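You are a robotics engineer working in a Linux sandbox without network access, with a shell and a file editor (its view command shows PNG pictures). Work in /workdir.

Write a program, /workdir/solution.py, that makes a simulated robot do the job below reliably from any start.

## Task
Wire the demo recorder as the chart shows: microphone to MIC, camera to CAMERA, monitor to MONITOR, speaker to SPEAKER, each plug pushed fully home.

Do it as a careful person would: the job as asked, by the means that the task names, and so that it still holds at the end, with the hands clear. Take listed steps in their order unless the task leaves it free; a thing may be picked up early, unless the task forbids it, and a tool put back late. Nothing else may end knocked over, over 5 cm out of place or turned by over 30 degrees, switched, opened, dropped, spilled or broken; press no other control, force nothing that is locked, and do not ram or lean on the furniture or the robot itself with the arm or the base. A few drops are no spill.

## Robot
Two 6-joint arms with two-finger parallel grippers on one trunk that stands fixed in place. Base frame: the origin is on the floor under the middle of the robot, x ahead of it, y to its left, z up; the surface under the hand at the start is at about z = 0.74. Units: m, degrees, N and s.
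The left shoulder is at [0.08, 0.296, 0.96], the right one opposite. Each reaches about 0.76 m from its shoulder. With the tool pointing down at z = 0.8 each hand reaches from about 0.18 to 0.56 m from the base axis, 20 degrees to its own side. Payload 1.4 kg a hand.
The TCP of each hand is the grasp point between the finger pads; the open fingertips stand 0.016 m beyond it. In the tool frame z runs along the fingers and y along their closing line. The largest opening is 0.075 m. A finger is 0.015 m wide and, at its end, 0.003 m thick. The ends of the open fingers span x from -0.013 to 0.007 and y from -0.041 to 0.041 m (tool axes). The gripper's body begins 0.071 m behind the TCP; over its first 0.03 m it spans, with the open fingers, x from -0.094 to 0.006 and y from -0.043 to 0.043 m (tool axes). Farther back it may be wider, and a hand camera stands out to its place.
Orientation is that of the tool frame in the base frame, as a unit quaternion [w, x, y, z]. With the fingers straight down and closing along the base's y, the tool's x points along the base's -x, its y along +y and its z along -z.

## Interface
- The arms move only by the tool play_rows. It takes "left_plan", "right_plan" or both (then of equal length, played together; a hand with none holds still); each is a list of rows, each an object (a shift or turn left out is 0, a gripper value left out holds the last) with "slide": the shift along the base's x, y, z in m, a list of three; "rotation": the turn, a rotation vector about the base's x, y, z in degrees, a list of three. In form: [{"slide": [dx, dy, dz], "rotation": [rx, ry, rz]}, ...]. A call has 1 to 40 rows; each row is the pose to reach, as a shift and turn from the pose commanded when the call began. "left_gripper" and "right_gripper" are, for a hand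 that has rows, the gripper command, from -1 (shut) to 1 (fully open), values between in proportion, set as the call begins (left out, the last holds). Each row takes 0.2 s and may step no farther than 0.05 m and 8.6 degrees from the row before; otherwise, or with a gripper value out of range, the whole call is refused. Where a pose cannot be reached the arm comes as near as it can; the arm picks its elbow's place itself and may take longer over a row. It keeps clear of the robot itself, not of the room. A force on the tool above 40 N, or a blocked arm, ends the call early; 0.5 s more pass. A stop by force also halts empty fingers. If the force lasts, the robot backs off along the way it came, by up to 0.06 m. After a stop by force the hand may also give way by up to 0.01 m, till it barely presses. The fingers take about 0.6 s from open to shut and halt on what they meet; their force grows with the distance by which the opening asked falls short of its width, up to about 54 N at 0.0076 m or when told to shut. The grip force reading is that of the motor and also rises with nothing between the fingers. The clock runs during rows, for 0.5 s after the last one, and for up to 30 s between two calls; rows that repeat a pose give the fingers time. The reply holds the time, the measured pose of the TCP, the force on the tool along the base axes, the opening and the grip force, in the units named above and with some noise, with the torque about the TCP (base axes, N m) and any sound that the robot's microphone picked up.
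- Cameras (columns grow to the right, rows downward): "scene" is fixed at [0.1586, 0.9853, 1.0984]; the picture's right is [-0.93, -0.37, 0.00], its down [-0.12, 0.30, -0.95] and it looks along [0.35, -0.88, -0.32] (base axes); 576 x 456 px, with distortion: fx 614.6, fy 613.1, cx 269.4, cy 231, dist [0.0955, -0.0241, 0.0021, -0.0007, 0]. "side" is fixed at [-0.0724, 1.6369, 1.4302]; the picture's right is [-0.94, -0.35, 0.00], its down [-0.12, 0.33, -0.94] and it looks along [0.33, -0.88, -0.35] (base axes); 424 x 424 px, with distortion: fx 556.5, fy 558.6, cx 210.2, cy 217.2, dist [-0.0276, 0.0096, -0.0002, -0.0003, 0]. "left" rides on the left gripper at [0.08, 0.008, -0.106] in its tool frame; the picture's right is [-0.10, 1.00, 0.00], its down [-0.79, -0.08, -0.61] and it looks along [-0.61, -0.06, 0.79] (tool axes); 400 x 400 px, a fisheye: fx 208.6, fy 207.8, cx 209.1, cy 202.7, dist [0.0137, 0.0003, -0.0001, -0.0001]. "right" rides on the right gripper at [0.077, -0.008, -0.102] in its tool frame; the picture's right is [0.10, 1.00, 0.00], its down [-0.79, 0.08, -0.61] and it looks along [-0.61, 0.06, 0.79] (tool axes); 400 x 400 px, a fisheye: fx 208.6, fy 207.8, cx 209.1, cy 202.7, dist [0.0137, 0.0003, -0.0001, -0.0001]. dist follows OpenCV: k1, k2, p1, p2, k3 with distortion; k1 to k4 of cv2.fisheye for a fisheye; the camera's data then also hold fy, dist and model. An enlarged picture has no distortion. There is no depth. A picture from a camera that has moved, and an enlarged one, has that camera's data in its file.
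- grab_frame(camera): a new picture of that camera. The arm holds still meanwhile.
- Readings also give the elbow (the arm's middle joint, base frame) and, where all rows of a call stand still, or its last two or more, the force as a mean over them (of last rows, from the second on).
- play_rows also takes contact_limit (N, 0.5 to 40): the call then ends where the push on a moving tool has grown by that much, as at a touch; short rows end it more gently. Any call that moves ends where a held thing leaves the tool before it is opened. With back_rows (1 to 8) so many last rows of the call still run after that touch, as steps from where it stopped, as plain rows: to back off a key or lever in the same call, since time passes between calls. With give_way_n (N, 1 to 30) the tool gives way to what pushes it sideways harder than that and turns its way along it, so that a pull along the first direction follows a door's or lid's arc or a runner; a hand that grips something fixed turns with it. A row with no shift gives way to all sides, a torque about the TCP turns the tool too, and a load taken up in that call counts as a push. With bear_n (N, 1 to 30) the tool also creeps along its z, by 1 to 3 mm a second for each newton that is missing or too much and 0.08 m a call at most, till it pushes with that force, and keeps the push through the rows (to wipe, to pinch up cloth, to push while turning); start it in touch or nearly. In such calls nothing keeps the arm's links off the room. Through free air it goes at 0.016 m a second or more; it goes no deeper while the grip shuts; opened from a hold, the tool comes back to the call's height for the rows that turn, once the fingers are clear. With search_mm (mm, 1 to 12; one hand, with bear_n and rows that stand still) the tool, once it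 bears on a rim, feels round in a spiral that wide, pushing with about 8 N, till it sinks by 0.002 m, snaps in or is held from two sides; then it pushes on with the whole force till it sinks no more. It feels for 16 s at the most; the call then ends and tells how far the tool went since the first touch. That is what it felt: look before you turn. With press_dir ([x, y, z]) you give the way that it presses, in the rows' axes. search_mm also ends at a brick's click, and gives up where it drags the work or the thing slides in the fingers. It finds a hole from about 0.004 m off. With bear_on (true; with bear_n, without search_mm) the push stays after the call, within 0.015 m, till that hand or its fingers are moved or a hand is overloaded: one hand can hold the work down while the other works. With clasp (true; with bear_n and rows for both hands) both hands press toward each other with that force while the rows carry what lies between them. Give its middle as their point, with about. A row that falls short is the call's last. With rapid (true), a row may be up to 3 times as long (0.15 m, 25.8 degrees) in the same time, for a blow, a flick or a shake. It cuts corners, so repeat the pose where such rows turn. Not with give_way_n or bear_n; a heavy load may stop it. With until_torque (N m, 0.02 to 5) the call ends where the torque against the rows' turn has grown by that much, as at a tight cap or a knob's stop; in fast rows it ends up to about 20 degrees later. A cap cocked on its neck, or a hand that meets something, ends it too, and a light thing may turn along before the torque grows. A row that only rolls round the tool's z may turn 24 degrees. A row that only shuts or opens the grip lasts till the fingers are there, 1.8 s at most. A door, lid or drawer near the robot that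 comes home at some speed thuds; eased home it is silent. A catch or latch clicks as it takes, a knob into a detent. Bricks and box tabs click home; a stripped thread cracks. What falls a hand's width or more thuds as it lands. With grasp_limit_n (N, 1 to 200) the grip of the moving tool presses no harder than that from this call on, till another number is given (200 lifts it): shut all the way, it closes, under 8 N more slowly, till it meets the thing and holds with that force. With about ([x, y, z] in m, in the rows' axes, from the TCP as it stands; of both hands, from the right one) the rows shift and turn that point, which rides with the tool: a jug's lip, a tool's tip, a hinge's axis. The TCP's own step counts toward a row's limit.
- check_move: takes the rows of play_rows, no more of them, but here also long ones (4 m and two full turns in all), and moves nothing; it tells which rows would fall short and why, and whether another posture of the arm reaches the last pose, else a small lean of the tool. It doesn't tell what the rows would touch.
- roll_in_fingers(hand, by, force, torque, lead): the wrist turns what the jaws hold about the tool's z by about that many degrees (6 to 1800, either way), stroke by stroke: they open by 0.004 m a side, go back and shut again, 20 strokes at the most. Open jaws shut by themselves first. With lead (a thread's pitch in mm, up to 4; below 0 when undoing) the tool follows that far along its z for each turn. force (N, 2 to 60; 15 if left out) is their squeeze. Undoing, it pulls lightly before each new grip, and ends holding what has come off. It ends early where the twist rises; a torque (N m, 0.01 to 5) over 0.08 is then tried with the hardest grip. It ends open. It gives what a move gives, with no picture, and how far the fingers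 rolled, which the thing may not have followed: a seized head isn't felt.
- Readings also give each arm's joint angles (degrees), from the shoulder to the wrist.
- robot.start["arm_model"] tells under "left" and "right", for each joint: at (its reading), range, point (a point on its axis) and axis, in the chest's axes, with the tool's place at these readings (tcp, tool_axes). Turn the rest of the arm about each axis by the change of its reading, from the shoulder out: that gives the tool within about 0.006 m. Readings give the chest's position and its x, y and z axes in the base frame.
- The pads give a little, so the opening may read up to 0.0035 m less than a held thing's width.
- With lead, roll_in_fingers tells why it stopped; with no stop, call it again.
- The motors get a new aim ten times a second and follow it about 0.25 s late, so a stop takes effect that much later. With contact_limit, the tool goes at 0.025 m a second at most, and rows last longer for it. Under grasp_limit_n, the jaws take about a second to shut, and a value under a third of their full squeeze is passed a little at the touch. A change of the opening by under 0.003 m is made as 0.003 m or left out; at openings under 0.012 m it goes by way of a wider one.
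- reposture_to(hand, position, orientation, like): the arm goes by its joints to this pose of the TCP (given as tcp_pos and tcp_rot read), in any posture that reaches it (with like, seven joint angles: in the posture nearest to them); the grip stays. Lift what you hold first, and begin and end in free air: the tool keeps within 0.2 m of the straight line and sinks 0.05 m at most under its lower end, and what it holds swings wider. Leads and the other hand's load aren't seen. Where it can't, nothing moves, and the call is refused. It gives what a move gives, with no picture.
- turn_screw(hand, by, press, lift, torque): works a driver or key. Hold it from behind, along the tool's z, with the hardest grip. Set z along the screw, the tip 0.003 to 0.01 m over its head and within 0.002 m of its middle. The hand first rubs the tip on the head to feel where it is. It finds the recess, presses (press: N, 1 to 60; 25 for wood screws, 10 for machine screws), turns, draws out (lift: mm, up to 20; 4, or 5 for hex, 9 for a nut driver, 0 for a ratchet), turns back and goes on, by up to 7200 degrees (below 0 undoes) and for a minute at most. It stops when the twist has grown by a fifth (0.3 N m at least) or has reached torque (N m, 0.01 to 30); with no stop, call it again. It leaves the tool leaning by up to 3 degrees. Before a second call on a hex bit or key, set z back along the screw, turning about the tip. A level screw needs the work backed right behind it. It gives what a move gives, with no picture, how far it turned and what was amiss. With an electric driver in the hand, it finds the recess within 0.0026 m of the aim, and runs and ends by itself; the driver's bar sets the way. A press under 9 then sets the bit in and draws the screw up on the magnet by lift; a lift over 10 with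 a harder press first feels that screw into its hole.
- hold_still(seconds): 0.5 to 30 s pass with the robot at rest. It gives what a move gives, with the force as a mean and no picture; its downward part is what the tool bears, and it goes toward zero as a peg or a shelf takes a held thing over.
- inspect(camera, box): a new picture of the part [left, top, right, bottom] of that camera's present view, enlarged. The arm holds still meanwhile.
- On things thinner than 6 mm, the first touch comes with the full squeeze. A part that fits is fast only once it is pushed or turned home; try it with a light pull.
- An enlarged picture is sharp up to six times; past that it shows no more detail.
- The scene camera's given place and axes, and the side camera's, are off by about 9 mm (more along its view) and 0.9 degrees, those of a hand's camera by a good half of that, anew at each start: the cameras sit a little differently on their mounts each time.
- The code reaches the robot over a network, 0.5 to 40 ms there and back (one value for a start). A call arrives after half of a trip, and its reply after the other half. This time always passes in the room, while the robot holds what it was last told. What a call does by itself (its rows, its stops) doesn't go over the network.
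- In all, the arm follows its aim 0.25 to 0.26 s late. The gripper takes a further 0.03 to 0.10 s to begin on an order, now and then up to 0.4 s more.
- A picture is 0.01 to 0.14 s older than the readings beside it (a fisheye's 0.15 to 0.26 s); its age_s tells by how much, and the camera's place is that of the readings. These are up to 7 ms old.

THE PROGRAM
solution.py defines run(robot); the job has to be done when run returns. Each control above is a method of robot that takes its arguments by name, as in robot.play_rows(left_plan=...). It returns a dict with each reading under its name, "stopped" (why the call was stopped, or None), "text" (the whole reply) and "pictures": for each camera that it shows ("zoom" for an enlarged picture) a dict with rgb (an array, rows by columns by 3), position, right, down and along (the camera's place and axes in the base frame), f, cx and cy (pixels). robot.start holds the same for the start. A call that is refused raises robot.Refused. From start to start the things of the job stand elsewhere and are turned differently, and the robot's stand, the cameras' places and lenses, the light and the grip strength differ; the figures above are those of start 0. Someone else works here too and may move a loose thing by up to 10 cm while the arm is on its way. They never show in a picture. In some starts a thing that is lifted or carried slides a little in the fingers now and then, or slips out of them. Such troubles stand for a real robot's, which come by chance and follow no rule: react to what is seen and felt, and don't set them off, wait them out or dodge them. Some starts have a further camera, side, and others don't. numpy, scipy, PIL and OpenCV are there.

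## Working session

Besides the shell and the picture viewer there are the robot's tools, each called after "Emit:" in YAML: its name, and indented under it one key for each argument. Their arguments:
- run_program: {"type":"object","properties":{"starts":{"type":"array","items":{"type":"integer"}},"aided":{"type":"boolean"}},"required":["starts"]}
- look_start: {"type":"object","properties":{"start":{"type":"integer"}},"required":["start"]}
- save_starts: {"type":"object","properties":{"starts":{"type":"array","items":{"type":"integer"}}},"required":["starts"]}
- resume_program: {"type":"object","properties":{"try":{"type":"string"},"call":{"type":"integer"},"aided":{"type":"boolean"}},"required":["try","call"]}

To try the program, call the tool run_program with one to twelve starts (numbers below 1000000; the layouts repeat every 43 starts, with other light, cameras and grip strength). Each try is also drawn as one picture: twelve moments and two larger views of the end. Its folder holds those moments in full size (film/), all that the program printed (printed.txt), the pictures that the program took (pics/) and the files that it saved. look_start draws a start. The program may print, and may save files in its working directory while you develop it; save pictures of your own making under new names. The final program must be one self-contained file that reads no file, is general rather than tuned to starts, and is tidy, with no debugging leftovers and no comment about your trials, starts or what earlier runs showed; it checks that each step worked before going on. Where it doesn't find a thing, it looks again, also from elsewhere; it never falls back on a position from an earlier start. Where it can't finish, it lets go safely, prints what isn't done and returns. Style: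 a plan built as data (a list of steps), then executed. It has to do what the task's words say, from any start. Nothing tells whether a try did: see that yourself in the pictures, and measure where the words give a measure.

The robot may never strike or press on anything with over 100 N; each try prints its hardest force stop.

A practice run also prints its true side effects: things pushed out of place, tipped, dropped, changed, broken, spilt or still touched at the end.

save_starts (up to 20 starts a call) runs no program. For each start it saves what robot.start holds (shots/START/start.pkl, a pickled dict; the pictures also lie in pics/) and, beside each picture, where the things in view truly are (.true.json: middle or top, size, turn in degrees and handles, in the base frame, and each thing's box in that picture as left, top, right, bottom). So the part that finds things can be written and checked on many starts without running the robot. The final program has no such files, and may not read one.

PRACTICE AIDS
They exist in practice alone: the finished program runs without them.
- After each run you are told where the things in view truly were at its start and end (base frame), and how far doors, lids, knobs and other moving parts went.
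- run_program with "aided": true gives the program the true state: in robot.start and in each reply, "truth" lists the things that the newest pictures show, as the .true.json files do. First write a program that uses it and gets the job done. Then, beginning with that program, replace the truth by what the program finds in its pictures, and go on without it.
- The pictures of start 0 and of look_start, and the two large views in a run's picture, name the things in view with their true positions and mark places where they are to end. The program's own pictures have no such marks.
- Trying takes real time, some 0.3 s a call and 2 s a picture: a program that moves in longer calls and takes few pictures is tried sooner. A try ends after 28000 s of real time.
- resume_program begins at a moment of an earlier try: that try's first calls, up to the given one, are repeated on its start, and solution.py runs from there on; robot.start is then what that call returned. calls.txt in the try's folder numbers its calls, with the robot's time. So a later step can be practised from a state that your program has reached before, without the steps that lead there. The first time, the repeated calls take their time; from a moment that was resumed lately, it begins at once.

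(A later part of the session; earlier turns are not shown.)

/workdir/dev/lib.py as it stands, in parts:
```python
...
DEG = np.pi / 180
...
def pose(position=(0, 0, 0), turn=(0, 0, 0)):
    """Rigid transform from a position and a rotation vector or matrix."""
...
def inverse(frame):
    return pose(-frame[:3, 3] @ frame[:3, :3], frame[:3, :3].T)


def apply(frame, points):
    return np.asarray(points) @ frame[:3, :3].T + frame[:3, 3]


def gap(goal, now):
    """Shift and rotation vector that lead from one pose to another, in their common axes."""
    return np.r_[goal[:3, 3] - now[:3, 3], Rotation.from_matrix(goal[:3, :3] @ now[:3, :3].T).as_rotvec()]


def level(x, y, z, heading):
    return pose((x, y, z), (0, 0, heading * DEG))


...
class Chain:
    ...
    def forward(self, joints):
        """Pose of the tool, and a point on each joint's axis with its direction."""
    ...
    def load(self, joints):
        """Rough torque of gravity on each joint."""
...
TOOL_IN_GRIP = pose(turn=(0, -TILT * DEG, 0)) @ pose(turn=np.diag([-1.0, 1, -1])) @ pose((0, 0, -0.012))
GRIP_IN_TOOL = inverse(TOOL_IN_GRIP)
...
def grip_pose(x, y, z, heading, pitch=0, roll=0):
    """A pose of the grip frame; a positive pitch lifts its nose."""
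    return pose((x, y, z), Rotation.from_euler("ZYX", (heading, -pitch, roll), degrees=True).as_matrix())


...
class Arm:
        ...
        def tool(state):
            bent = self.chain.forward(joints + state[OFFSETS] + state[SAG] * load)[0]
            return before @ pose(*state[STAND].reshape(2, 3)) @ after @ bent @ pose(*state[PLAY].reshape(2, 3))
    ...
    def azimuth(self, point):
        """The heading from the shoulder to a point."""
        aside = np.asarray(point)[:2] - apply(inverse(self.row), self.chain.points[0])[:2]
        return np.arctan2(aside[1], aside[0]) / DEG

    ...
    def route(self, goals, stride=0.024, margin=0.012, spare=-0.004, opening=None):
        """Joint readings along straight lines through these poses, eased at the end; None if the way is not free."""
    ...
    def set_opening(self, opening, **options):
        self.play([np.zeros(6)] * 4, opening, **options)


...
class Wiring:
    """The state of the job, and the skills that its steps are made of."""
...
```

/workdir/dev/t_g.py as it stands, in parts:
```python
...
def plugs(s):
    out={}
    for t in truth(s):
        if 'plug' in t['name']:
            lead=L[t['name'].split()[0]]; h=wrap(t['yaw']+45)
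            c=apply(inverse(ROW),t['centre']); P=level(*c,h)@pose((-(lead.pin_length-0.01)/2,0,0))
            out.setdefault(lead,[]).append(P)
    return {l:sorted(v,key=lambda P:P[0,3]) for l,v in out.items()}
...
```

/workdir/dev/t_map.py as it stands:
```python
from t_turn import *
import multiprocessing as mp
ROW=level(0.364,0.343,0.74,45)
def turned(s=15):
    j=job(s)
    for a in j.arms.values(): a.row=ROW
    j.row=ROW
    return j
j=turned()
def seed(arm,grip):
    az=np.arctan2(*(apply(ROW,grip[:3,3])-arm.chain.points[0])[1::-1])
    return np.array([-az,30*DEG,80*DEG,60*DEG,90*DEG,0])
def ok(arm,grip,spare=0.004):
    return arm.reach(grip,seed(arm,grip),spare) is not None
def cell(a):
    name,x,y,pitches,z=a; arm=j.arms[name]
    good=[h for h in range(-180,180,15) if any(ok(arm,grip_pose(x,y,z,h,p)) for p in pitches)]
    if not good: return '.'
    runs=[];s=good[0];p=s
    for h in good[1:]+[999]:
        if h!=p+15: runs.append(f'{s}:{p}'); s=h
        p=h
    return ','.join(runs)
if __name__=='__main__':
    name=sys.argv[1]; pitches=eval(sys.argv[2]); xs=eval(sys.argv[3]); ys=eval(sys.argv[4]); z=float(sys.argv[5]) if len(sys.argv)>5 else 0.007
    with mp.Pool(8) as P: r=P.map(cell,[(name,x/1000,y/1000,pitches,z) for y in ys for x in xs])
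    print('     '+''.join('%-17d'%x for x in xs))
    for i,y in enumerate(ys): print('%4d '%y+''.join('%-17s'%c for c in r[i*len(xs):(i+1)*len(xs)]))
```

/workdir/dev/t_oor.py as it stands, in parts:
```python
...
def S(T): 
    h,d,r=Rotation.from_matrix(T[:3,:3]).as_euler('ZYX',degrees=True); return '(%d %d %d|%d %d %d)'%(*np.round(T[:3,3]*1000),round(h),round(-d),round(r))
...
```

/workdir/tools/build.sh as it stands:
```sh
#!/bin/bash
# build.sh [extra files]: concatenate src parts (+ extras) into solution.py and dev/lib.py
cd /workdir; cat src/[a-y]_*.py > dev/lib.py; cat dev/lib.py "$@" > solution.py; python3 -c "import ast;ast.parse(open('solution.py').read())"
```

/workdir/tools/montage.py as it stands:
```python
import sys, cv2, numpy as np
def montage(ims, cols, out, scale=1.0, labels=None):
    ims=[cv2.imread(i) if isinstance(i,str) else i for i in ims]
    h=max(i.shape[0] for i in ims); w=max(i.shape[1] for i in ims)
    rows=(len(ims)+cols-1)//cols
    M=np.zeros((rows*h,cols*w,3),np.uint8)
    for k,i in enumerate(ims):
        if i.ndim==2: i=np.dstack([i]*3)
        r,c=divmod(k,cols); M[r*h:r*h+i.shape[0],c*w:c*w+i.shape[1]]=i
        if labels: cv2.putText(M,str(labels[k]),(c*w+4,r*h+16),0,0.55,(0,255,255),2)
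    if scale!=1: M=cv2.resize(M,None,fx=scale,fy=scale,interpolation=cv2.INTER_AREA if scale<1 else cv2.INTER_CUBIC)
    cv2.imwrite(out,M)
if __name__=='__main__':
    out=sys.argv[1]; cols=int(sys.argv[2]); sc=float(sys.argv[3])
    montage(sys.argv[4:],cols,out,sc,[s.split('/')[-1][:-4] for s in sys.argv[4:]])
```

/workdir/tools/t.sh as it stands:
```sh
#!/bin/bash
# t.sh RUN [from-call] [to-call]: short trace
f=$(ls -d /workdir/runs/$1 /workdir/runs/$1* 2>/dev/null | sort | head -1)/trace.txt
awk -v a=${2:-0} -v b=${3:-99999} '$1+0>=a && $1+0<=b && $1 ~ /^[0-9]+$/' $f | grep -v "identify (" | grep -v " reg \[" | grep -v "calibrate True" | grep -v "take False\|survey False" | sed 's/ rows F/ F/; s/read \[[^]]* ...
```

```bash
cd /workdir; tools/t.sh 041_start15 0 135 | grep -v "^ *[0-9]* reg#" | head -75
```

```text
 0 rows ['(380.0 300.0 740.0 | 48.0 0.0 0.0)', '(375.0 315.0 740.0 | 36.0 0.0 0.0)', '(385.0 285.0 740.0 | 60.0 0.0 0.0)', '(390.0 270.0 740.0 | 72.0 
 1 !! calibrate/find_devices/travel no way leads there
 2 rows ['(380.0 300.0 740.0 | 48.0 0.0 0.0)', '(375.0 315.0 740.0 | 36.0 0.0 0.0)', '(385.0 285.0 740.0 | 60.0 0.0 0.0)', '(390.0 270.0 740.0 | 72.0 
 2 !! calibrate/find_devices/travel no way leads there
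 3 rows ['(380.0 300.0 740.0 | 48.0 0.0 0.0)', '(375.0 315.0 740.0 | 36.0 0.0 0.0)', '(385.0 285.0 740.0 | 60.0 0.0 0.0)', '(390.0 270.0 740.0 | 72.0 
 4 rows ['(380.0 300.0 740.0 | 48.0 0.0 0.0)', '(345.0 340.0 740.0 | 42.0 0.0 0.0)', '(310.0 370.0 740.0 | 15.0 0.0 0.0)', '(325.0 365.0 740.0 | 30.0 
 5 rows ['(350.0 335.0 740.0 | 48.0 0.0 0.0)', '(345.0 350.0 740.0 | 36.0 0.0 0.0)', '(310.0 370.0 740.0 | 15.0 0.0 0.0)', '(320.0 365.0 740.0 | 27.0 
 10 [play_rows] left hand out of reach, approached as far as the arm can: row 9 (row 9: the arm would meet the robot's body; short by 0.026 m and 3.0 
 10 !! calibrate/travel  out of reach
 11 [play_rows] left hand out of reach, approached as far as the arm can: row 11 (row 11: the arm would meet the robot's body; short by 0.005 m and 4.
 11 !! calibrate/travel  out of reach
 12 [play_rows] left hand out of reach, approached as far as the arm can: row 1 (row 1: the arm would meet the robot's body; short by 0.009 m and 4.0 
 12 !! calibrate/travel  out of reach
 18 tips True [ 2.8 -3. -18.2 0. -0.1 0. ]
 20 calibrated left row (374.9 358.4 740.0 | 45.1 0.0 0.0)
 20 plan of 11
 20 == step fetch_red
 22 spot#25 [('0.93', '-98 311 180')]
 23 plug (-98.0 310.9 6.7 | -176.8 1.4 -0.7)
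 26 fit#28 take (-98.6 311.7 7.4 | -177.3 0.5 -0.0) q 0.96 rel (0.5 -0.9 0.1 | -0.5 0.5 -0.0)
 29 took at (-98.0 310.9 3.5 | -3.8 32.0 -0.0) w 14.0
 35 laid out (-130.1 -23.8 63.7 | -89.8 23.7 -0.0)
 38 spot#30 [('0.97', '-139 -26 80')]
 39 plug (-138.4 -25.8 7.3 | 79.9 2.7 0.6)
 39 FETCHED fetch_red
 39 == step microphone
 41 spot#33 [('0.98', '-138 -25 80')]
 42 plug (-138.3 -25.6 7.2 | 79.9 2.4 -0.2)
 42 use Hold(pitch=-28, pinch=-0.001, short=0.017) room 18.3
 45 fit#36 take (-139.1 -25.7 7.3 | 80.7 0.0 0.0) q 0.95 rel (-0.3 0.8 0.0 | 0.8 0.0 0.0)
 48 took at (-137.9 -23.6 3.9 | 58.9 28.0 0.0) w 13.9
 49 [play_rows] left hand out of reach, approached as far as the arm can: row 35 (row 35: the arm would meet the robot's body; short by 0.003 m and 2.
 49 !! carry_out/connect/insert/carry/go  out of reach
 49 recover w 13.9
 51 [play_rows] the left forearm leant on something, up to 20 N
 52 [play_rows] the left forearm leant on something, up to 16 N
 53 [play_rows] the left forearm leant on something, up to 17 N
 54 [play_rows] left hand out of reach, approached as far as the arm can: row 2 (row 2: the arm would meet the robot's body; short by 0.02 m and 3.0 d
 54 !! carry_out/connect/find_plug/survey/look_down/travel  out of reach
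 55 [play_rows] the left forearm leant on something, up to 22 N | stopped in row 3 (left hand): the arm was blocked; 
 55 !! carry_out/connect/find_plug/survey/look_down/travel  stopped in row 3 (left hand): the arm was blocked; 
 56 [play_rows] the left forearm leant on something, up to 15 N
 57 spot#38 []
 59 spot#39 []
 61 spot#40 [('0.94', '-41 14 -70')]
 63 spot#41 [('0.93', '-42 14 -70'), ('0.45', '-55 219 120'), ('0.40', '-51 53 100')]
 64 plug (-41.8 13.2 7.2 | -71.1 1.8 -0.1)
 64 use Hold(pitch=-22, pinch=0.002, short=0.011) room 9.8
 67 fit#44 take (-41.9 13.0 7.4 | -71.9 -0.3 -0.0) q 0.91 rel (0.1 -0.1 0.1 | -0.9 -0.3 -0.0)
 67 fit#45 take (-42.4 15.3 8.8 | -71.9 -0.5 5.9) q 0.94 rel (-2.1 0.1 -0.9 | -0.8 -8.5 6.0)
 67 fit#46 take (-42.0 15.1 11.2 | -73.1 8.1 2.3) q 0.69 rel (-0.8 0.4 -4.3 | -2.0 -7.9 2.8)
 67 fit#47 take (-39.3 15.3 18.5 | -83.1 35.4 -9.1) q 0.30 rel (-0.2 3.0 -2.6 | -10.0 11.8 -4.2)
 70 took at (-43.8 18.8 6.4 | -71.1 0.0 0.0) w 13.9
 74 laid (-121.2 -33.0 69.2 | 19.5 0.2 -1.4)
 76 spot#48 [('0.96', '-118 -69 -70'), ('0.73', '-114 193 50'), ('0.43', '-128 126 -60')]
 77 plug (-118.0 -68.0 7.6 | -71.3 1.4 -0.1)
 77 use Hold(pitch=-22, pinch=0.002, short=0.011) room 9.5
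 80 fit#51 take (-118.3 -68.0 7.4 | -71.7 -0.1 0.0) q 0.94 rel (-0.2 -0.3 0.1 | -0.4 -0.1 0.0)
 83 took at (-118.3 -67.1 4.6 | -71.3 22.0 -0.0) w 13.9
 85 [play_rows] the left forearm leant on something, up to 40 N | stopped in row 27 (left hand): the arm was blocked; 
 85 !! carry_out/connect/insert/carry/go  stopped in row 27 (left hand): the arm was blocked; 
 85 recover w 13.9
 87 [play_rows] the left forearm leant on something, up to 6 N
 88 [play_rows] the left forearm leant on something, up to 5 N
 89 [play_rows] the left forearm leant on something, up to 8 N
 91 spot#53 []
 91 !! carry_out/connect/find_plug/survey/look_down/travel no way leads there
 91 !! carry_out/connect/find_plug/survey/look_down/travel no way leads there
 91 !! carry_out/connect/find_plug/survey/look_down/travel no way leads there
 93 spot#54 []
 95 spot#55 []
 97 spot#56 []
 97 !! carry_out/connect/find_plug no loose red plug was found
 97 recover w 75.0
 103 spot#58 []
```

```bash
cd /workdir/dev; cat > t_lean.py <<'E'
from t_oor import *
arm=j.arms['left']
print((arm.chain.points-arm.chain.points[0]).round(3),arm.chain.axes.round(2),(arm.chain.rest/DEG).round(),(arm.chain.limits/DEG).round().T,(arm.chain.tool[:3,3]-arm.chain.points[0]).round(3),arm.chain.tool[:3,:3].round(2))
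for f in sorted(glob.glob('/workdir/runs/0*/log.pkl')):
    if int(f.split('/')[-2][:3])<30: continue
    L=pickle.load(open(f,'rb')); k=0
    for i,e in enumerate(L):
        if e and 'leant' in e[2].get('text',''):
            r=e[2]; t=[l for l in r['text'].split('\n') if 'leant' in l][0]; nm='left' if 'left' in t else 'right'; arm=j.arms[nm]
            q=np.array(r[nm+'_joint angles'])[arm.chain.used]*DEG; T,P,_=arm.chain.forward(q); k+=1
            if k<12: print(f.split('/')[-2],i,t[4:16],t[-5:],S(inverse(ROW)@T@GRIP_IN_TOOL),(q/DEG).round(),(apply(inverse(ROW),P[2:])*1000).round().astype(int).tolist())
E
OMP_NUM_THREADS=1 python3 t_lean.py | sed 's/  */ /g'; cd ..; python3 tools/film.py 041_start15 1 2 3 4; ls out | head -3; cat tools/film.py
```

```text
[[0. 0. 0. ]
 [0.01 0.02 0.04]
 [0.01 0.02 0.3 ]
 [0.14 0.24 0.3 ]
 [0.16 0.27 0.23]
 [0.14 0.24 0.19]] [[ 0. 0. -1. ]
 [-0.86 0.51 0. ]
 [-0.86 0.51 0. ]
 [-0.86 0.51 0. ]
 [ 0.51 0.86 -0.01]
 [ 0.01 0. 1. ]] [-59. 1. 104. 75. 91. -59.] [[-148. -88. 2. -88. 2. -118.]
 [ 173. 118. 175. 88. 178. 118.]] [0.1 0.24 0.06] [[-1. -0.01 -0.01]
 [-0.01 1. -0. ]
 [ 0.01 -0. -1. ]]
041_start10 14 left forearm o 9 N (-90 278 125|0 -4 5) [-81. -38. 156. 36. 77. -34.] [[-362, 101, 428], [-162, 244, 368], [-107, 284, 319], [-119, 266, 271]]
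041_start15 10 left forearm 15 N (-76 253 117|-1 -18 0) [-67. -19. 146. 41. 85. -22.] [[-307, 160, 469], [-91, 246, 372], [-40, 266, 309], [-67, 252, 266]]
041_start15 48 left forearm 20 N (-51 245 69|13 -30 1) [-61. 5. 138. 35. 90. -3.] [[-202, 197, 483], [-15, 251, 323], [25, 263, 250], [-12, 253, 213]]
041_start15 50 left forearm 20 N (-52 245 69|13 -30 0) [-61. 5. 138. 35. 90. -4.] [[-202, 197, 483], [-16, 252, 322], [24, 263, 249], [-13, 253, 213]]
041_start15 51 left forearm 16 N (-52 245 69|13 -30 0) [-61. 5. 138. 35. 90. -4.] [[-202, 197, 483], [-16, 252, 322], [24, 263, 249], [-13, 253, 213]]
041_start15 52 left forearm 17 N (-55 245 72|12 -31 0) [-61. 5. 137. 37. 90. -5.] [[-203, 197, 483], [-15, 252, 325], [24, 263, 251], [-13, 253, 215]]
041_start15 53 left forearm 15 N (-58 244 74|12 -32 0) [-61. 5. 137. 38. 90. -5.] [[-204, 197, 483], [-14, 252, 326], [24, 263, 252], [-14, 252, 217]]
041_start15 54 left forearm 22 N (-67 238 92|10 -33 0) [-60. 1. 136. 44. 90. -5.] [[-220, 192, 484], [-18, 246, 343], [19, 256, 268], [-20, 246, 233]]
041_start15 55 left forearm 15 N (-73 -268 158|1 -17 -1) [ 24. 49. 49. 75. 104. 70.] [[-167, -21, 392], [-79, -256, 415], [-62, -301, 346], [-67, -264, 308]]
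041_start15 84 left forearm 40 N (-56 249 73|15 -37 2) [-62. 11. 132. 42. 92. -3.] [[-179, 205, 479], [9, 261, 321], [40, 271, 244], [-1, 259, 212]]
041_start15 86 left forearm o 6 N (-60 247 78|16 -38 2) [-62. 10. 132. 44. 92. -2.] [[-182, 204, 480], [8, 261, 324], [39, 270, 247], [-3, 259, 215]]
041_start15 87 left forearm o 5 N (-61 247 78|16 -38 2) [-62. 10. 132. 44. 92. -2.] [[-182, 204, 480], [8, 261, 324], [38, 270, 247], [-3, 259, 216]]
041_start39 17 left forearm 24 N (-99 217 94|-1 -44 0) [-53. 4. 136. 51. 92. -9.] [[-207, 190, 483], [-6, 218, 333], [18, 221, 252], [-28, 216, 226]]
041_start39 18 left forearm o 5 N (-92 318 84|-38 -9 2) [-94. -8. 146. 39. 67. -87.] [[-257, 171, 481], [-120, 328, 339], [-92, 361, 268], [-106, 324, 233]]
['00_0s.png', '01_60s.png', '02_110s.png', '03_163s.png', '04_273s.png', '05_444s.png', '06_670s.png', '07_870s.png', '08_1081s.png', '09_1268s.png', '10_1578s.png', '11_1933s.png']
a.png
err1.pkl
face.png
# film.py RUN idx... : selected film moments, large
import sys,glob,cv2; sys.path.insert(0,'/workdir/tools')
from montage import montage
f=sorted(glob.glob(f'/workdir/runs/{sys.argv[1]}/film/*.png')); print([x.split('/')[-1] for x in f])
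sel=[f[int(i)] for i in sys.argv[2:]]
montage([cv2.imread(x) for x in sel],3,'/workdir/out/m1.png',0.75,[x.split('/')[-1] for x in sel])
```

```bash
cd /workdir; python3 tools/film.py 041_start15 1 2 3 >/dev/null; python3 - <<'E'
import cv2,glob,numpy as np
f=sorted(glob.glob('/workdir/runs/041_start15/film/*.png'))
a=[cv2.imread(f[i]) for i in (1,2,3)]
print(a[0].shape)
b=cv2.imread('/workdir/start0/pics/000_scene.png')
cv2.imwrite('/workdir/out/m1.png',np.vstack([np.hstack([cv2.resize(x,(576,456)) for x in a[:2]]),np.hstack([cv2.resize(a[2],(576,456)),cv2.resize(b,(576,456))])]))
E
```

```text
(400, 640, 3)
```

View /workdir/out/m1.png

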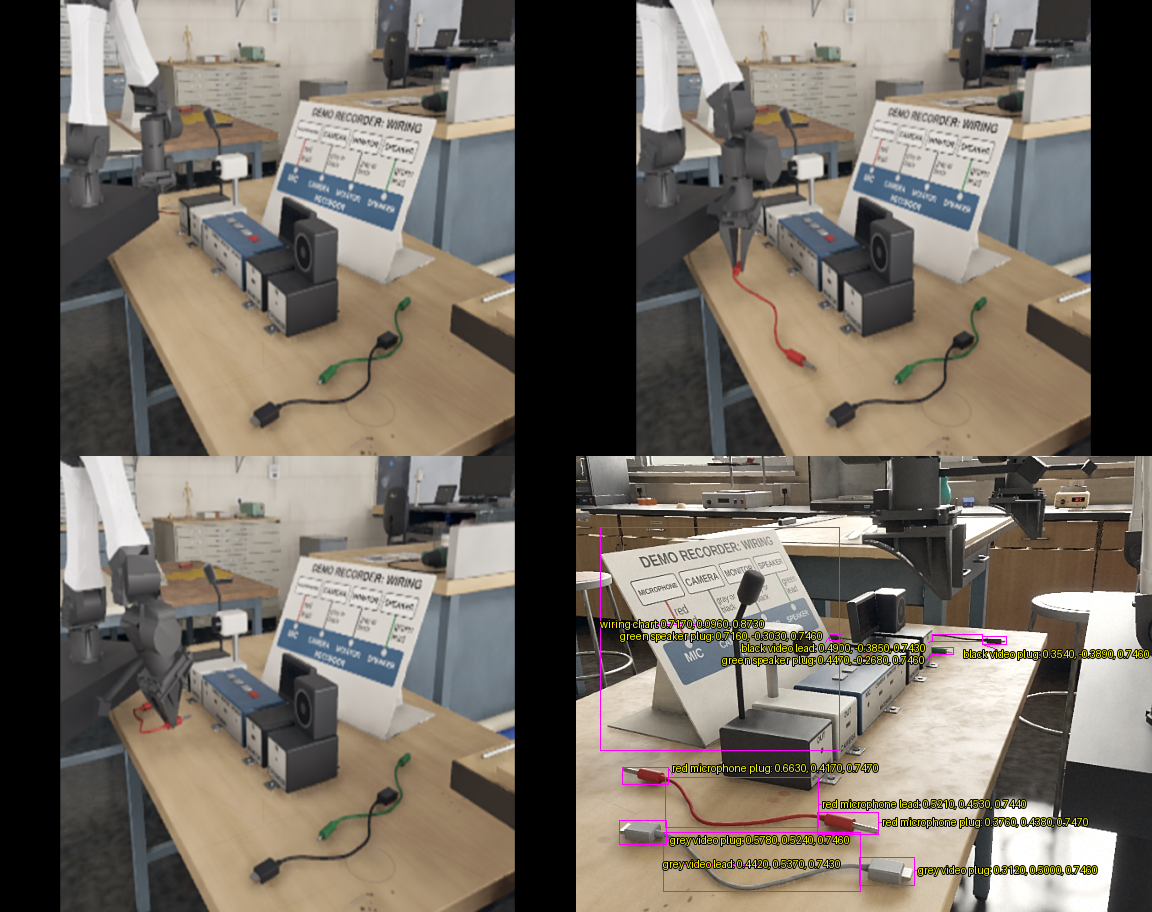

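```bash
cd /workdir
grep -n "== step\|DONE\|FETCHED" runs/041_start10/trace.txt | tr '\n' ' ' | sed 's/  */ /g'; echo; W=130 tools/t.sh 041_start10 330 400 | grep -v "spot#" | head -50
```

```text
59: 23 == step fetch_red 131: 105 == step microphone 212: 185 == step MIC 214: 185 == step fetch_grey 229: 204 FETCHED fetch_grey 230: 204 == step camera 362: 326 == step CAMERA 364: 326 == step fetch_black 376: 346 == step MONITOR 487: 465 == step monitor 489: 465 == step SPEAKER 575: 589 DONE SPEAKER 576: 589 == step speaker 605: 635 DONE speaker 606: 635 == step fetch_red 677: 715 == step microphone 758: 795 == step MIC 760: 795 == step camera 910: 968 DONE camera 911: 968 == step CAMERA 1003:1050 == step fetch_black 1014:1069 == step MONITOR 1061:1134 DONE MONITOR 1062:1134 == step monitor 1093:1182 DONE monitor 
 334 tips False [ 1.3 -2.5 -6.2 -0.5 -0.1 -0. ]
 344 tips False [-1.3 -2.2 -6.4 -0.1 -0.1 0. ]
 346 !! carry_out/calibrate the right arm could not get its bearings
 346 == step MONITOR
 350 plug (-54.7 -424.4 5.6 | -178.5 -1.9 1.6)
 350 use Hold(pitch=0, pinch=0.007, short=0) room 65.3
 353 fit#245 take (-58.1 -424.0 5.8 | -178.6 -0.2 0.4) q 0.90 rel (3.3 -0.4 -0.2 | -0.1 -0.2 0.4)
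 353 fit#246 take (-54.9 -425.2 4.5 | -177.5 -0.3 2.4) q 0.90 rel (0.7 0.9 -3.5 | 1.0 -8.3 2.2)
 353 fit#247 take (-56.5 -423.3 8.5 | -178.4 13.6 -0.1) q 0.38 rel (2.0 -1.1 -0.9 | 0.1 -2.4 -0.1)
 353 fit#248 take (-58.5 -423.1 13.7 | 168.2 15.4 34.2) q 0.41 rel (2.6 -1.4 3.4 | -12.9 -8.0 39.6)
 353 fit#249 take (-63.0 -418.8 10.1 | -176.0 0.7 89.8) q 0.71 rel (8.1 -0.4 5.8 | -0.7 2.5 -0.3)
 356 took at (-54.7 -424.4 10.6 | -12.5 -10.0 -12.0) w 20.3
 360 laid (-117.2 -79.8 74.6 | -112.4 -13.9 -13.6)
 363 plug (-108.3 -81.9 5.2 | 81.5 3.3 0.9)
 363 use Hold(pitch=0, pinch=0.007, short=0) room 66.0
 366 fit#255 take (-108.8 -83.9 5.9 | 81.9 -0.2 0.3) q 0.97 rel (-2.0 0.1 -0.1 | 0.4 -0.2 0.3)
 367 !! carry_out/connect/turn_round/take something lies under the fingers
 367 recover w 37.1
 374 plug (-107.0 -82.4 5.6 | 82.6 0.0 -4.3)
 374 use Hold(pitch=0, pinch=0.007, short=0) room 65.2
 377 fit#261 take (-108.8 -83.5 5.9 | 82.1 -0.2 0.2) q 0.98 rel (-1.3 1.7 -0.1 | -0.5 -0.2 0.2)
 378 !! carry_out/connect/turn_round/take something lies under the fingers
 378 recover w 37.1
 385 plug (-106.7 -82.1 5.6 | 82.9 -0.3 -4.3)
 385 use Hold(pitch=0, pinch=0.007, short=0) room 65.4
 388 fit#267 take (-108.7 -83.0 6.0 | 82.4 0.3 0.2) q 0.96 rel (-1.2 1.8 -0.0 | -0.5 0.3 0.2)
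 389 !! carry_out/connect/turn_round/take something lies under the fingers
 389 recover w 37.1
 396 plug (-106.7 -82.3 5.6 | 83.0 -0.1 -4.0)
 396 use Hold(pitch=0, pinch=0.007, short=0) room 65.1
 399 fit#273 take (-108.7 -83.2 6.0 | 82.5 0.3 0.2) q 0.96 rel (-1.1 1.8 -0.0 | -0.5 0.3 0.2)
 400 !! carry_out/connect/turn_round/take something lies under the fingers
 400 recover w 37.1
```

```bash
cd /workdir; W=130 tools/t.sh 041_start10 860 950 | grep -v "spot#" | head -60; grep -h "right arm could not" -B8 runs/041_start1[05]/trace.txt | cut -c1-150 | head -24
```

```text
 860 !! carry_out/connect/turn_round/take something lies under the fingers
 860 recover w 36.7
 867 plug (-121.0 -58.9 6.1 | 47.8 -0.6 -4.1)
 867 use Hold(pitch=-17, pinch=0.011, short=0) room 11.3
 870 fit#511 take (-123.8 -60.5 6.0 | 46.9 -0.9 -0.2) q 0.80 rel (-3.1 1.0 0.1 | -0.9 -0.9 -0.2)
 870 fit#512 take (-123.1 -59.7 6.8 | 47.3 -1.6 -15.0) q 0.97 rel (-1.9 1.0 -1.5 | -0.5 -9.6 -14.9)
 870 fit#513 take (-122.6 -59.2 7.7 | 47.3 -1.7 -15.0) q 0.97 rel (-0.7 1.0 -2.4 | -0.6 -17.7 -14.9)
 870 fit#514 take (-122.2 -58.8 8.4 | 47.3 -1.8 -15.0) q 0.97 rel (0.6 0.9 -3.3 | -0.6 -25.8 -14.7)
 870 fit#515 take (-121.2 -58.0 10.6 | 54.3 0.2 87.6) q 0.49 rel (0.5 0.2 -0.7 | -0.2 6.5 -2.4)
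 871 !! carry_out/connect/turn_round/take something lies under the fingers
 871 recover w 36.7
 878 plug (-120.6 -58.5 6.1 | 48.1 -0.9 -3.9)
 878 use Hold(pitch=-17, pinch=0.011, short=0) room 11.8
 881 fit#521 take (-123.7 -60.5 6.1 | 47.2 -0.9 -0.2) q 0.81 rel (-3.6 1.0 0.1 | -0.9 -0.9 -0.2)
 881 fit#522 take (-122.9 -59.5 6.8 | 47.5 -1.7 -15.3) q 0.97 rel (-2.1 1.0 -1.5 | -0.6 -9.7 -15.2)
 881 fit#523 take (-122.5 -59.1 7.6 | 47.5 -1.8 -15.3) q 0.97 rel (-1.1 1.0 -2.6 | -0.6 -17.8 -15.1)
 881 fit#524 take (-122.0 -58.7 8.5 | 47.5 -1.9 -15.3) q 0.97 rel (0.3 0.9 -3.3 | -0.6 -25.9 -15.0)
 881 fit#525 take (-121.1 -58.0 10.6 | 54.6 0.2 87.6) q 0.42 rel (-0.0 0.2 -0.7 | -0.2 6.5 -2.4)
 884 took at (-120.6 -58.5 10.9 | -131.9 24.0 0.0) w 19.9
 888 laid (-122.7 -63.4 74.8 | -161.5 23.5 -2.4)
 892 plug (-125.4 -56.9 5.8 | 37.6 0.6 0.9)
 892 use Hold(pitch=-17, pinch=0.011, short=0) room 11.5
 895 fit#530 take (-125.2 -55.6 6.1 | 37.9 0.4 -0.8) q 0.74 rel (1.0 0.9 0.1 | 0.3 0.4 -0.8)
 895 fit#531 take (-125.7 -56.2 7.2 | 37.3 -0.1 -18.4) q 0.95 rel (0.2 0.7 -0.8 | -0.2 -8.1 -18.4)
 895 fit#532 take (-127.1 -57.1 10.2 | 37.2 4.8 -5.1) q 0.76 rel (-1.6 0.9 -0.1 | -0.3 -11.2 -5.0)
 895 fit#533 take (-127.1 -56.9 11.8 | 37.2 9.0 -4.3) q 0.71 rel (-1.2 1.0 -0.4 | -0.4 -15.0 -4.1)
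 895 fit#534 take (-129.2 -62.5 10.4 | 39.1 -0.0 90.4) q 0.47 rel (-6.5 -0.0 2.2 | 0.0 1.6 0.4)
 898 took at (-133.3 -63.0 5.1 | 37.6 17.0 -0.0) w 21.8
 900 fit#535 see_hold (-90.1 138.9 54.1 | -0.8 32.2 0.7) q 0.87 rel (-2.3 -0.0 -0.5 | 0.1 2.6 1.3)
 900 hold (8.2 -0.0 2.9 | 0.1 -14.4 1.3)
 907 touch (1.3 166.1 48.4 | -0.1 0.3 0.1) F 4 f [-6. -6. 1.] w 20.3 from [-4.6 0.6 -0.8]
 908 fit#536 see_hold (-90.7 139.0 55.6 | -0.9 32.7 1.0) q 0.89 rel (0.0 0.1 1.0 | -0.1 0.5 0.4)
 908 hold (6.7 0.0 3.6 | 0.0 -13.9 1.8)
 912 [play_rows] left hand out of reach, approached as far as the arm can: row 4 (row 4: the arm would meet the robot's body; shor
 912 !! carry_out/connect/insert/enter/touch/stand_off/go  out of reach
 912 recover w 20.3
 916 !! carry_out/connect/find_plug/survey/look_down/travel no way leads there
 923 plug (-110.4 -68.9 5.7 | -62.2 -0.1 0.6)
 923 use Hold(pitch=-17, pinch=0.011, short=0) room 11.5
 926 fit#544 take (-111.0 -68.8 5.9 | -63.0 -0.1 0.1) q 0.95 rel (-0.4 -0.5 -0.0 | -0.8 -0.1 0.1)
 929 took at (-115.0 -60.0 5.1 | -62.2 17.0 0.0) w 20.3
 932 fit#545 see_hold (-82.1 139.9 55.9 | -0.5 31.0 -0.5) q 0.84 rel (0.5 -0.1 0.6 | -0.2 0.8 -0.1)
 932 hold (10.6 -0.1 4.9 | -0.3 -16.2 0.0)
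 939 touch (0.7 166.0 49.0 | -0.2 -0.2 -0.0) F 4 f [-5. -7. -1.] w 20.3 from [-2. -0.9 0.2]
 940 fit#546 see_hold (-82.4 139.8 56.7 | -0.4 31.1 -0.6) q 0.81 rel (0.0 -0.1 0.5 | 0.0 0.1 -0.1)
 940 hold (9.8 -0.2 5.2 | -0.2 -16.1 -0.1)
 947 touch (1.2 165.2 39.7 | -0.3 -0.6 -0.1) F 4 f [-5. -6. -0.] w 20.3 from [-2.6 1. -0. ]
 949 press_home (2.8 165.4 39.7 | -0.2 -0.2 0.0) F 4 f [-6. -5. 0.] w 20.3
 333   reg#235 calibrate True [ 3.4  2.1 -1.   0.2  0.2  0.4]
 334   tips False [ 1.3 -2.5 -6.2 -0.5 -0.1 -0. ]
 336   reg#236 calibrate True [-1.6  0.2 -1.3 -0.3  0.1 -0. ]
 338   reg#237 calibrate True [ 2.4  2.5  1.8 -0.1 -0.4  0.2]
 340   reg#238 calibrate True [-1.9 -0.5 -0.2  0.3 -0.2 -0.1]
 342   reg#239 calibrate True [ 0.8 -0.  -0.2  0.  -0.  -0.3]
 344   tips False [-1.3 -2.2 -6.4 -0.1 -0.1  0. ]
 346   reg#240 calibrate True [-0.5 -0.2  0.8 -0.1 -0.2 -0.1]
 346 !! carry_out/calibrate the right arm could not get its bearings
--
1055   reg#603 calibrate True [ 1.5 -0.  -3.3  0.1 -0.1  0.3]
1057   reg#604 calibrate True [ 7.7  3.  -2.6  0.1  0.3  0.4]
1059   reg#605 calibrate True [-2.   0.6 -1.4 -0.4  0.1 -0.1]
1061   reg#606 calibrate True [ 0.5  1.   1.4 -0.2 -0.3  0.1]
1063   reg#607 calibrate True [-2.9 -2.  -1.1  0.5 -0.2  0.1]
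1065   reg#608 calibrate True [ 0.2 -0.1  0.3  0.1 -0.1 -0.4]
1067   tips False [ 0.4  1.5 -6.6  0.1 -0.1 -0.1]
1069   reg#609 calibrate True [-0.7  1.2  2.1  0.  -0.1  0.2]
1069 !! carry_out/calibrate the right arm could not get its bearings
--
 322   reg#199 calibrate True [ 0.8 -1.6 -0.9 -0.1  0.1  0.2]
 324   reg#200 calibrate True [3.7 3.9 1.6 0.1 0.3 0.2]
 326   reg#201 calibrate True [ 1.1  2.1 -2.9 -0.2  0.2  0.1]
 328   reg#202 calibrate True [-2.4 -2.2  3.3 -0.3 -0.2  0.1]
```

```bash
cd /workdir; W=130 tools/t.sh 041_start10 949 975 | head -24; W=120 tools/t.sh 041_start10 186 260 | grep "laid\|took\|plug (\|!!"; cd dev; python3 v.py 041_start10 4 0.7 511,530,255,535,545 2>&1 | tail -1; cat v.py
```

```text
 949 press_home (2.8 165.4 39.7 | -0.2 -0.2 0.0) F 4 f [-6. -5. 0.] w 20.3
 951 press_home (2.8 165.5 39.8 | -0.2 -0.1 0.0) F 4 f [-5. -7. -0.] w 20.3
 953 press_home (2.4 166.4 40.3 | -0.1 0.7 0.2) F 7 f [-8. -8. -1.] w 20.3
 955 press_home (3.2 166.3 40.6 | -0.1 0.7 0.3) F 11 f [-6. -7. -6.] w 20.3
 956 [play_rows] heard: snap
 957 press_home (9.1 166.0 40.7 | 0.1 -1.3 -0.5) F 15 f [ -9. -9. -10.] w 19.9
 959 press_home (9.2 165.9 40.4 | 0.2 0.4 -0.4) F 15 f [-18. -15. 5.] w 19.9
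 965 fit#547 seen_in_socket (-15.3 166.0 40.2 | -0.0 -1.7 1.4) q 0.74 rel (0.7 0.0 0.2 | -0.0 -1.7 1.4)
 965 fit#548 seen_in_socket (-23.3 166.3 40.4 | -2.2 -2.4 0.6) q 0.74 rel (-1.3 0.3 0.4 | -2.2 -2.4 0.6)
 968 fit#549 seen_in_socket (-15.9 166.1 40.2 | 0.4 -0.9 -0.0) q 0.84 rel (0.1 0.1 0.2 | 0.4 -0.9 -0.0)
 968 fit#550 seen_in_socket (-21.8 166.0 40.3 | 0.5 0.3 -0.3) q 0.76 rel (0.2 -0.0 0.3 | 0.5 0.3 -0.3)
 968 in socket (-15.9 166.1 40.2 | 0.4 -0.9 -0.0)
 968 DONE camera
 968 == step CAMERA
 970 spot#551 [('0.78', '-125 111 80')]
 972 spot#552 [('0.87', '-125 112 80')]
 973 plug (-126.2 110.9 6.1 | 83.3 0.2 -7.4)
 973 use Hold(pitch=0, pinch=0.007, short=0) room 24.9
 974 [play_rows] left hand out of reach, approached as far as the arm can: row 30 (row 30: the arm would meet the robot's body; sh
 974 !! carry_out/connect/turn_round/take/travel  out of reach
 974 recover w 37.1
 188 plug (-22.5 328.4 5.7 | -162.2 -1.1 -0.1)
 194 took at (-22.5 328.4 3.5 | 31.8 32.0 0.0) w 20.3
 200 laid out (-129.1 -55.1 65.3 | -90.5 23.9 -0.8)
 204 plug (-128.8 -58.2 6.0 | 94.2 1.7 -7.3)
 207 plug (-129.1 -58.0 6.1 | 93.6 1.9 -7.9)
 213 took at (-129.1 -58.0 4.4 | -86.4 24.0 0.0) w 20.3
 217 laid (-121.3 -67.7 67.7 | -160.5 22.8 -0.8)
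 221 plug (-123.0 -61.2 5.9 | 35.2 -0.6 2.0)
 226 !! carry_out/connect/take the fingers closed on more than the plug
 233 plug (-123.7 -60.6 5.9 | 37.1 -0.8 -0.2)
 238 !! carry_out/connect/turn_round/take the fingers closed on more than the plug
 245 plug (-123.7 -59.1 5.8 | 40.3 -0.7 0.2)
 250 !! carry_out/connect/turn_round/take the fingers closed on more than the plug
 257 plug (-122.8 -59.8 5.7 | 41.4 -0.7 -0.1)
ValueError: max() iterable argument is empty
# v.py run [tags or indices...] : montage of kept pictures with fitted plugs
from k import *
L={'red':RED,'grey':GREY,'black':BLACK,'green':GREEN}
K=load(sys.argv[1]); sel=sys.argv[4:]; ims=[]; lab=[]
def want(i,k):
    for s in sel:
        if '-' in s and s[0].isdigit():
            a,b=s.split('-')
            if int(a)<=i<=int(b): return True
        elif s==k['tag'] or s==str(i): return True
    return not sel
for i,k in enumerate(K):
    if not want(i,k): continue
    im=bgr(k['v'])
    if k.get('P') is not None:
        o=draw_plug(im.copy(),k['v'],L[k['lead']],k['P']); im=cv2.addWeighted(im,0.5,o,0.5,0)
    ims.append(cv2.resize(im,None,fx=400/im.shape[1],fy=400/im.shape[1],interpolation=cv2.INTER_AREA) if k['tag'] in('scene','side') else im[::-1,::-1]); lab.append(f"{i} {k['tag']}")
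montage(ims,int(sys.argv[2]),'/workdir/out/m1.png',float(sys.argv[3]),lab); print(len(K),len(ims))
```

```bash
cd /workdir/dev; grep -n "fit#\|spot#" ../runs/041_start10/trace.txt | awk '$2>=219 && $2<=233' | cut -c1-70 | head -12;  python3 v.py 041_start10 4 0.75 511 530 255 535 545 500 252 551 2>&1 | tail -1
```

```text
245: 220   spot#143 [('0.89', '-123 -61 40')]
246: 221   fit#144 identify (-123.0 -61.2 5.9 | 35.2 -0.6 2.0) q 0.89 
247: 221   fit#145 identify (-123.7 -61.6 5.8 | -145.1 -0.3 -0.5) q 0.
248: 221   fit#146 identify (-123.1 -59.8 11.5 | -145.1 0.8 83.2) q 0.
251: 224   fit#147 take (-122.2 -59.2 6.1 | 34.5 0.2 -0.4) q 0.72 rel 
252: 224   fit#148 take (-123.2 -60.0 7.6 | 34.4 -0.1 -25.3) q 0.96 re
253: 224   fit#149 take (-124.0 -60.3 10.6 | 34.4 6.6 -0.3) q 0.76 rel
254: 224   fit#150 take (-124.7 -60.7 11.5 | 34.4 6.3 -0.1) q 0.74 rel
255: 224   fit#151 take (-126.6 -66.2 10.4 | 35.6 0.2 90.7) q 0.47 rel
258: 232   spot#153 [('0.90', '-124 -60 40')]
259: 233   fit#154 identify (-123.7 -60.6 5.9 | 37.1 -0.8 -0.2) q 0.89
260: 233   fit#155 identify (-124.2 -60.9 5.8 | -143.2 0.1 -0.4) q 0.7
649 8
```

View /workdir/out/m1.png

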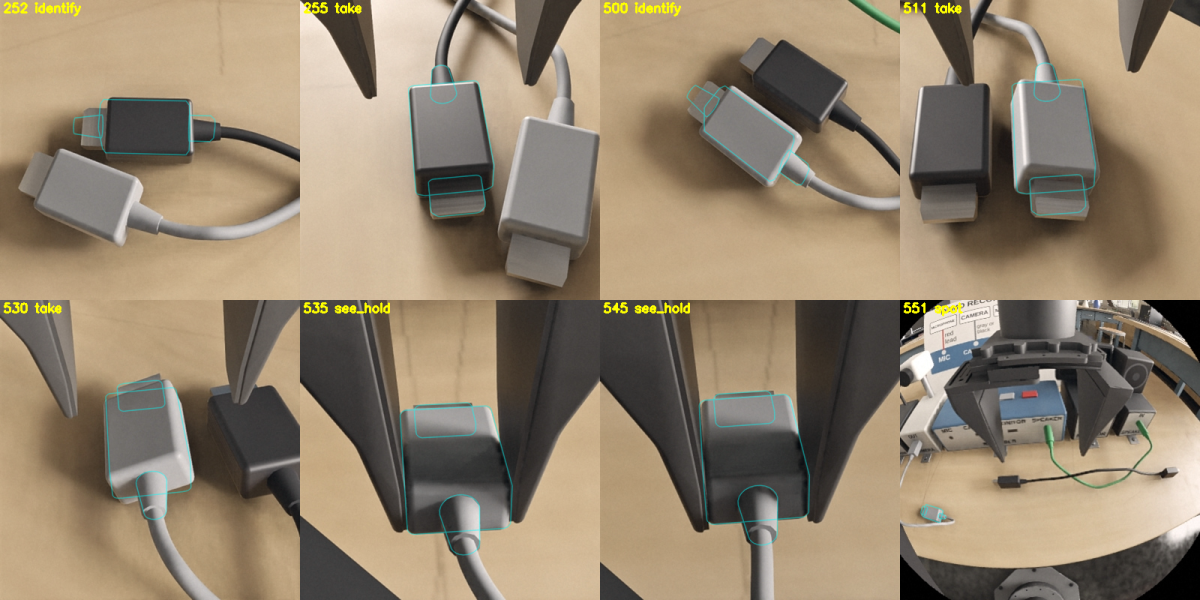

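```bash
cd /workdir
cat > dev/e10.py <<'E'

import re, pickle
def run(robot):
    job = Wiring(robot); arm = job.arms['left']; row = level(0.364, 0.343, 0.74, 45); arm.row = row
    rng = np.random.default_rng(1); out = []
    def ask(poses, **k):
        rows = [gap(row @ p @ TOOL_IN_GRIP, now) for p in poses]
        try: r = robot.check_move(left_plan=[{"slide": q[:3].tolist(), "rotation": (q[3:] / DEG).tolist()} for q in rows], **k)
        except robot.Refused as e: return 'REFUSED %s' % e
        return ' | '.join(l for l in r['text'].split('\n') if not l.startswith(('clock', 'left_', 'right_', 'chest')))
    def probe(y, z, h, p, roll, **k):
        xs = np.arange(0.01, -0.15, -0.004)[:39]
        poses = [grip_pose(0.04, y, 0.16, h, p, roll)] + [grip_pose(x, y, z, h, p, roll) for x in xs]
        return poses, ask(poses, **k)
    now = arm.tool_read
    for k in ({}, {'left_gripper': -1.0}, {'left_gripper': 1.0}): print(arm.opening, k, probe(0.2, 0.06, 80, -30, 0, **k)[1][:50])
    r = robot.check_move(left_plan=[{"slide": [0, 0, 0.01]}]); print({k: v for k, v in r.items() if not k.startswith(('left_', 'right_', 'chest'))})
    for opening in (0.016, 0.034):
        arm.set_opening(opening); arm.set_opening(opening); now = arm.tool_read
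        print(arm.opening, probe(0.2, 0.06, 80, -30, 0)[1][:50])
        for y in (0.014, 0.028, 0.042, 0.07, 0.084, 0.098, 0.152, 0.166, 0.18, 0.241, 0.255, 0.269):
            for p in (0, -6, -12, -17, -20, -24, -28, -35):
                for roll in (0, 15, 30, 45, 60, -15, -30, -45, -60) if y in (0.07, 0.084, 0.098, 0.241, 0.255, 0.269) and opening < 0.02 else (0,):
                    for z in (0.04, 0.05) if roll else (0.032, 0.04, 0.05):
                        poses = [pose((x, y, z), (roll * DEG, 0, 0)) @ grip_pose(0, 0, 0, 0, p) for x in np.arange(0.01, -0.15, -0.004)[:39]]
                        poses = [pose((0.03, 0, 0.12)) @ poses[0]] + poses
                        out.append((('s', y, z, p, roll, arm.opening), poses, ask(poses)))
        for n in range(700):
            y = rng.uniform(-0.05, 0.38); z = rng.choice([0.005, 0.02, 0.04, 0.06, 0.09, 0.13, 0.2, 0.3]); p = rng.uniform(-47, 12)
            h = rng.choice([0, rng.uniform(-40, 40), rng.uniform(-110, 110), rng.uniform(-110, 110)]); roll = rng.choice([0, 0, rng.uniform(-25, 25)])
            if abs(h - arm.azimuth((-0.08, y))) > 108: continue
            out.append((('r', y, z, p, roll, h, arm.opening), *probe(y, z, h, p, roll)))
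    pickle.dump((out, arm.camera), open('probe.pkl', 'wb'))
E
tools/build.sh dev/e10.py
```

```text
(no output)
```

Emit:
run_program:
  starts: [15]

```text
start 15: the program ran to its end; ended at 87 s after 2660 calls; force stops 0; side effects: none; picture: runs/042_start15/film.png
truly, at the start (base frame, m): red microphone lead middle [0.147, 0.609, 0.744]; red microphone plug middle [0.068, 0.486, 0.747], turned 137.0 degrees; red microphone plug middle [0.263, 0.698, 0.747], turned -43.0 degrees; grey video lead middle [0.064, 0.653, 0.743]; grey video plug middle [0.001, 0.533, 0.746], turned 142.0 degrees; grey video plug middle [0.167, 0.742, 0.746], turned -38.0 degrees; black video lead middle [0.69, 0.042, 0.744]; black video plug middle [0.593, -0.054, 0.746], turned 145.0 degrees; black video plug middle [0.745, 0.166, 0.746], turned -34.0 degrees; green speaker lead middle [0.739, 0.164, 0.743]; green speaker plug middle [0.661, 0.05, 0.746], turned 156.0 degrees; green speaker plug middle [0.771, 0.299, 0.746], turned -24.0 degrees
truly, at the end (base frame, m): red microphone lead middle [0.147, 0.609, 0.744]; red microphone plug middle [0.068, 0.486, 0.747], turned 137.0 degrees; red microphone plug middle [0.263, 0.698, 0.747], turned -43.0 degrees; grey video lead middle [0.064, 0.653, 0.743]; grey video plug middle [0.001, 0.533, 0.746], turned 142.0 degrees; grey video plug middle [0.167, 0.742, 0.746], turned -38.0 degrees; black video lead middle [0.69, 0.042, 0.744]; black video plug middle [0.593, -0.054, 0.746], turned 145.0 degrees; black video plug middle [0.745, 0.166, 0.746], turned -34.0 degrees; green speaker lead middle [0.739, 0.164, 0.743]; green speaker plug middle [0.661, 0.05, 0.746], turned 156.0 degrees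; green speaker plug middle [0.771, 0.299, 0.746], turned -24.0 degrees
0.075 {} left hand would fall short: row 11, 12, 13, 14, 15
0.075 {'left_gripper': -1.0} left hand would fall short: row 11, 12, 13, 14, 15
0.075 {'left_gripper': 1.0} left hand would fall short: row 11, 12, 13, 14, 15
{'stopped': None, 'text': 'every row is in reach', 'every row is in reach': '', 'pictures': {}}
0.0155 left hand would fall short: row 18, 19, 20, 21, 22
0.0335 left hand would fall short: row 16, 17, 18, 19, 20
```

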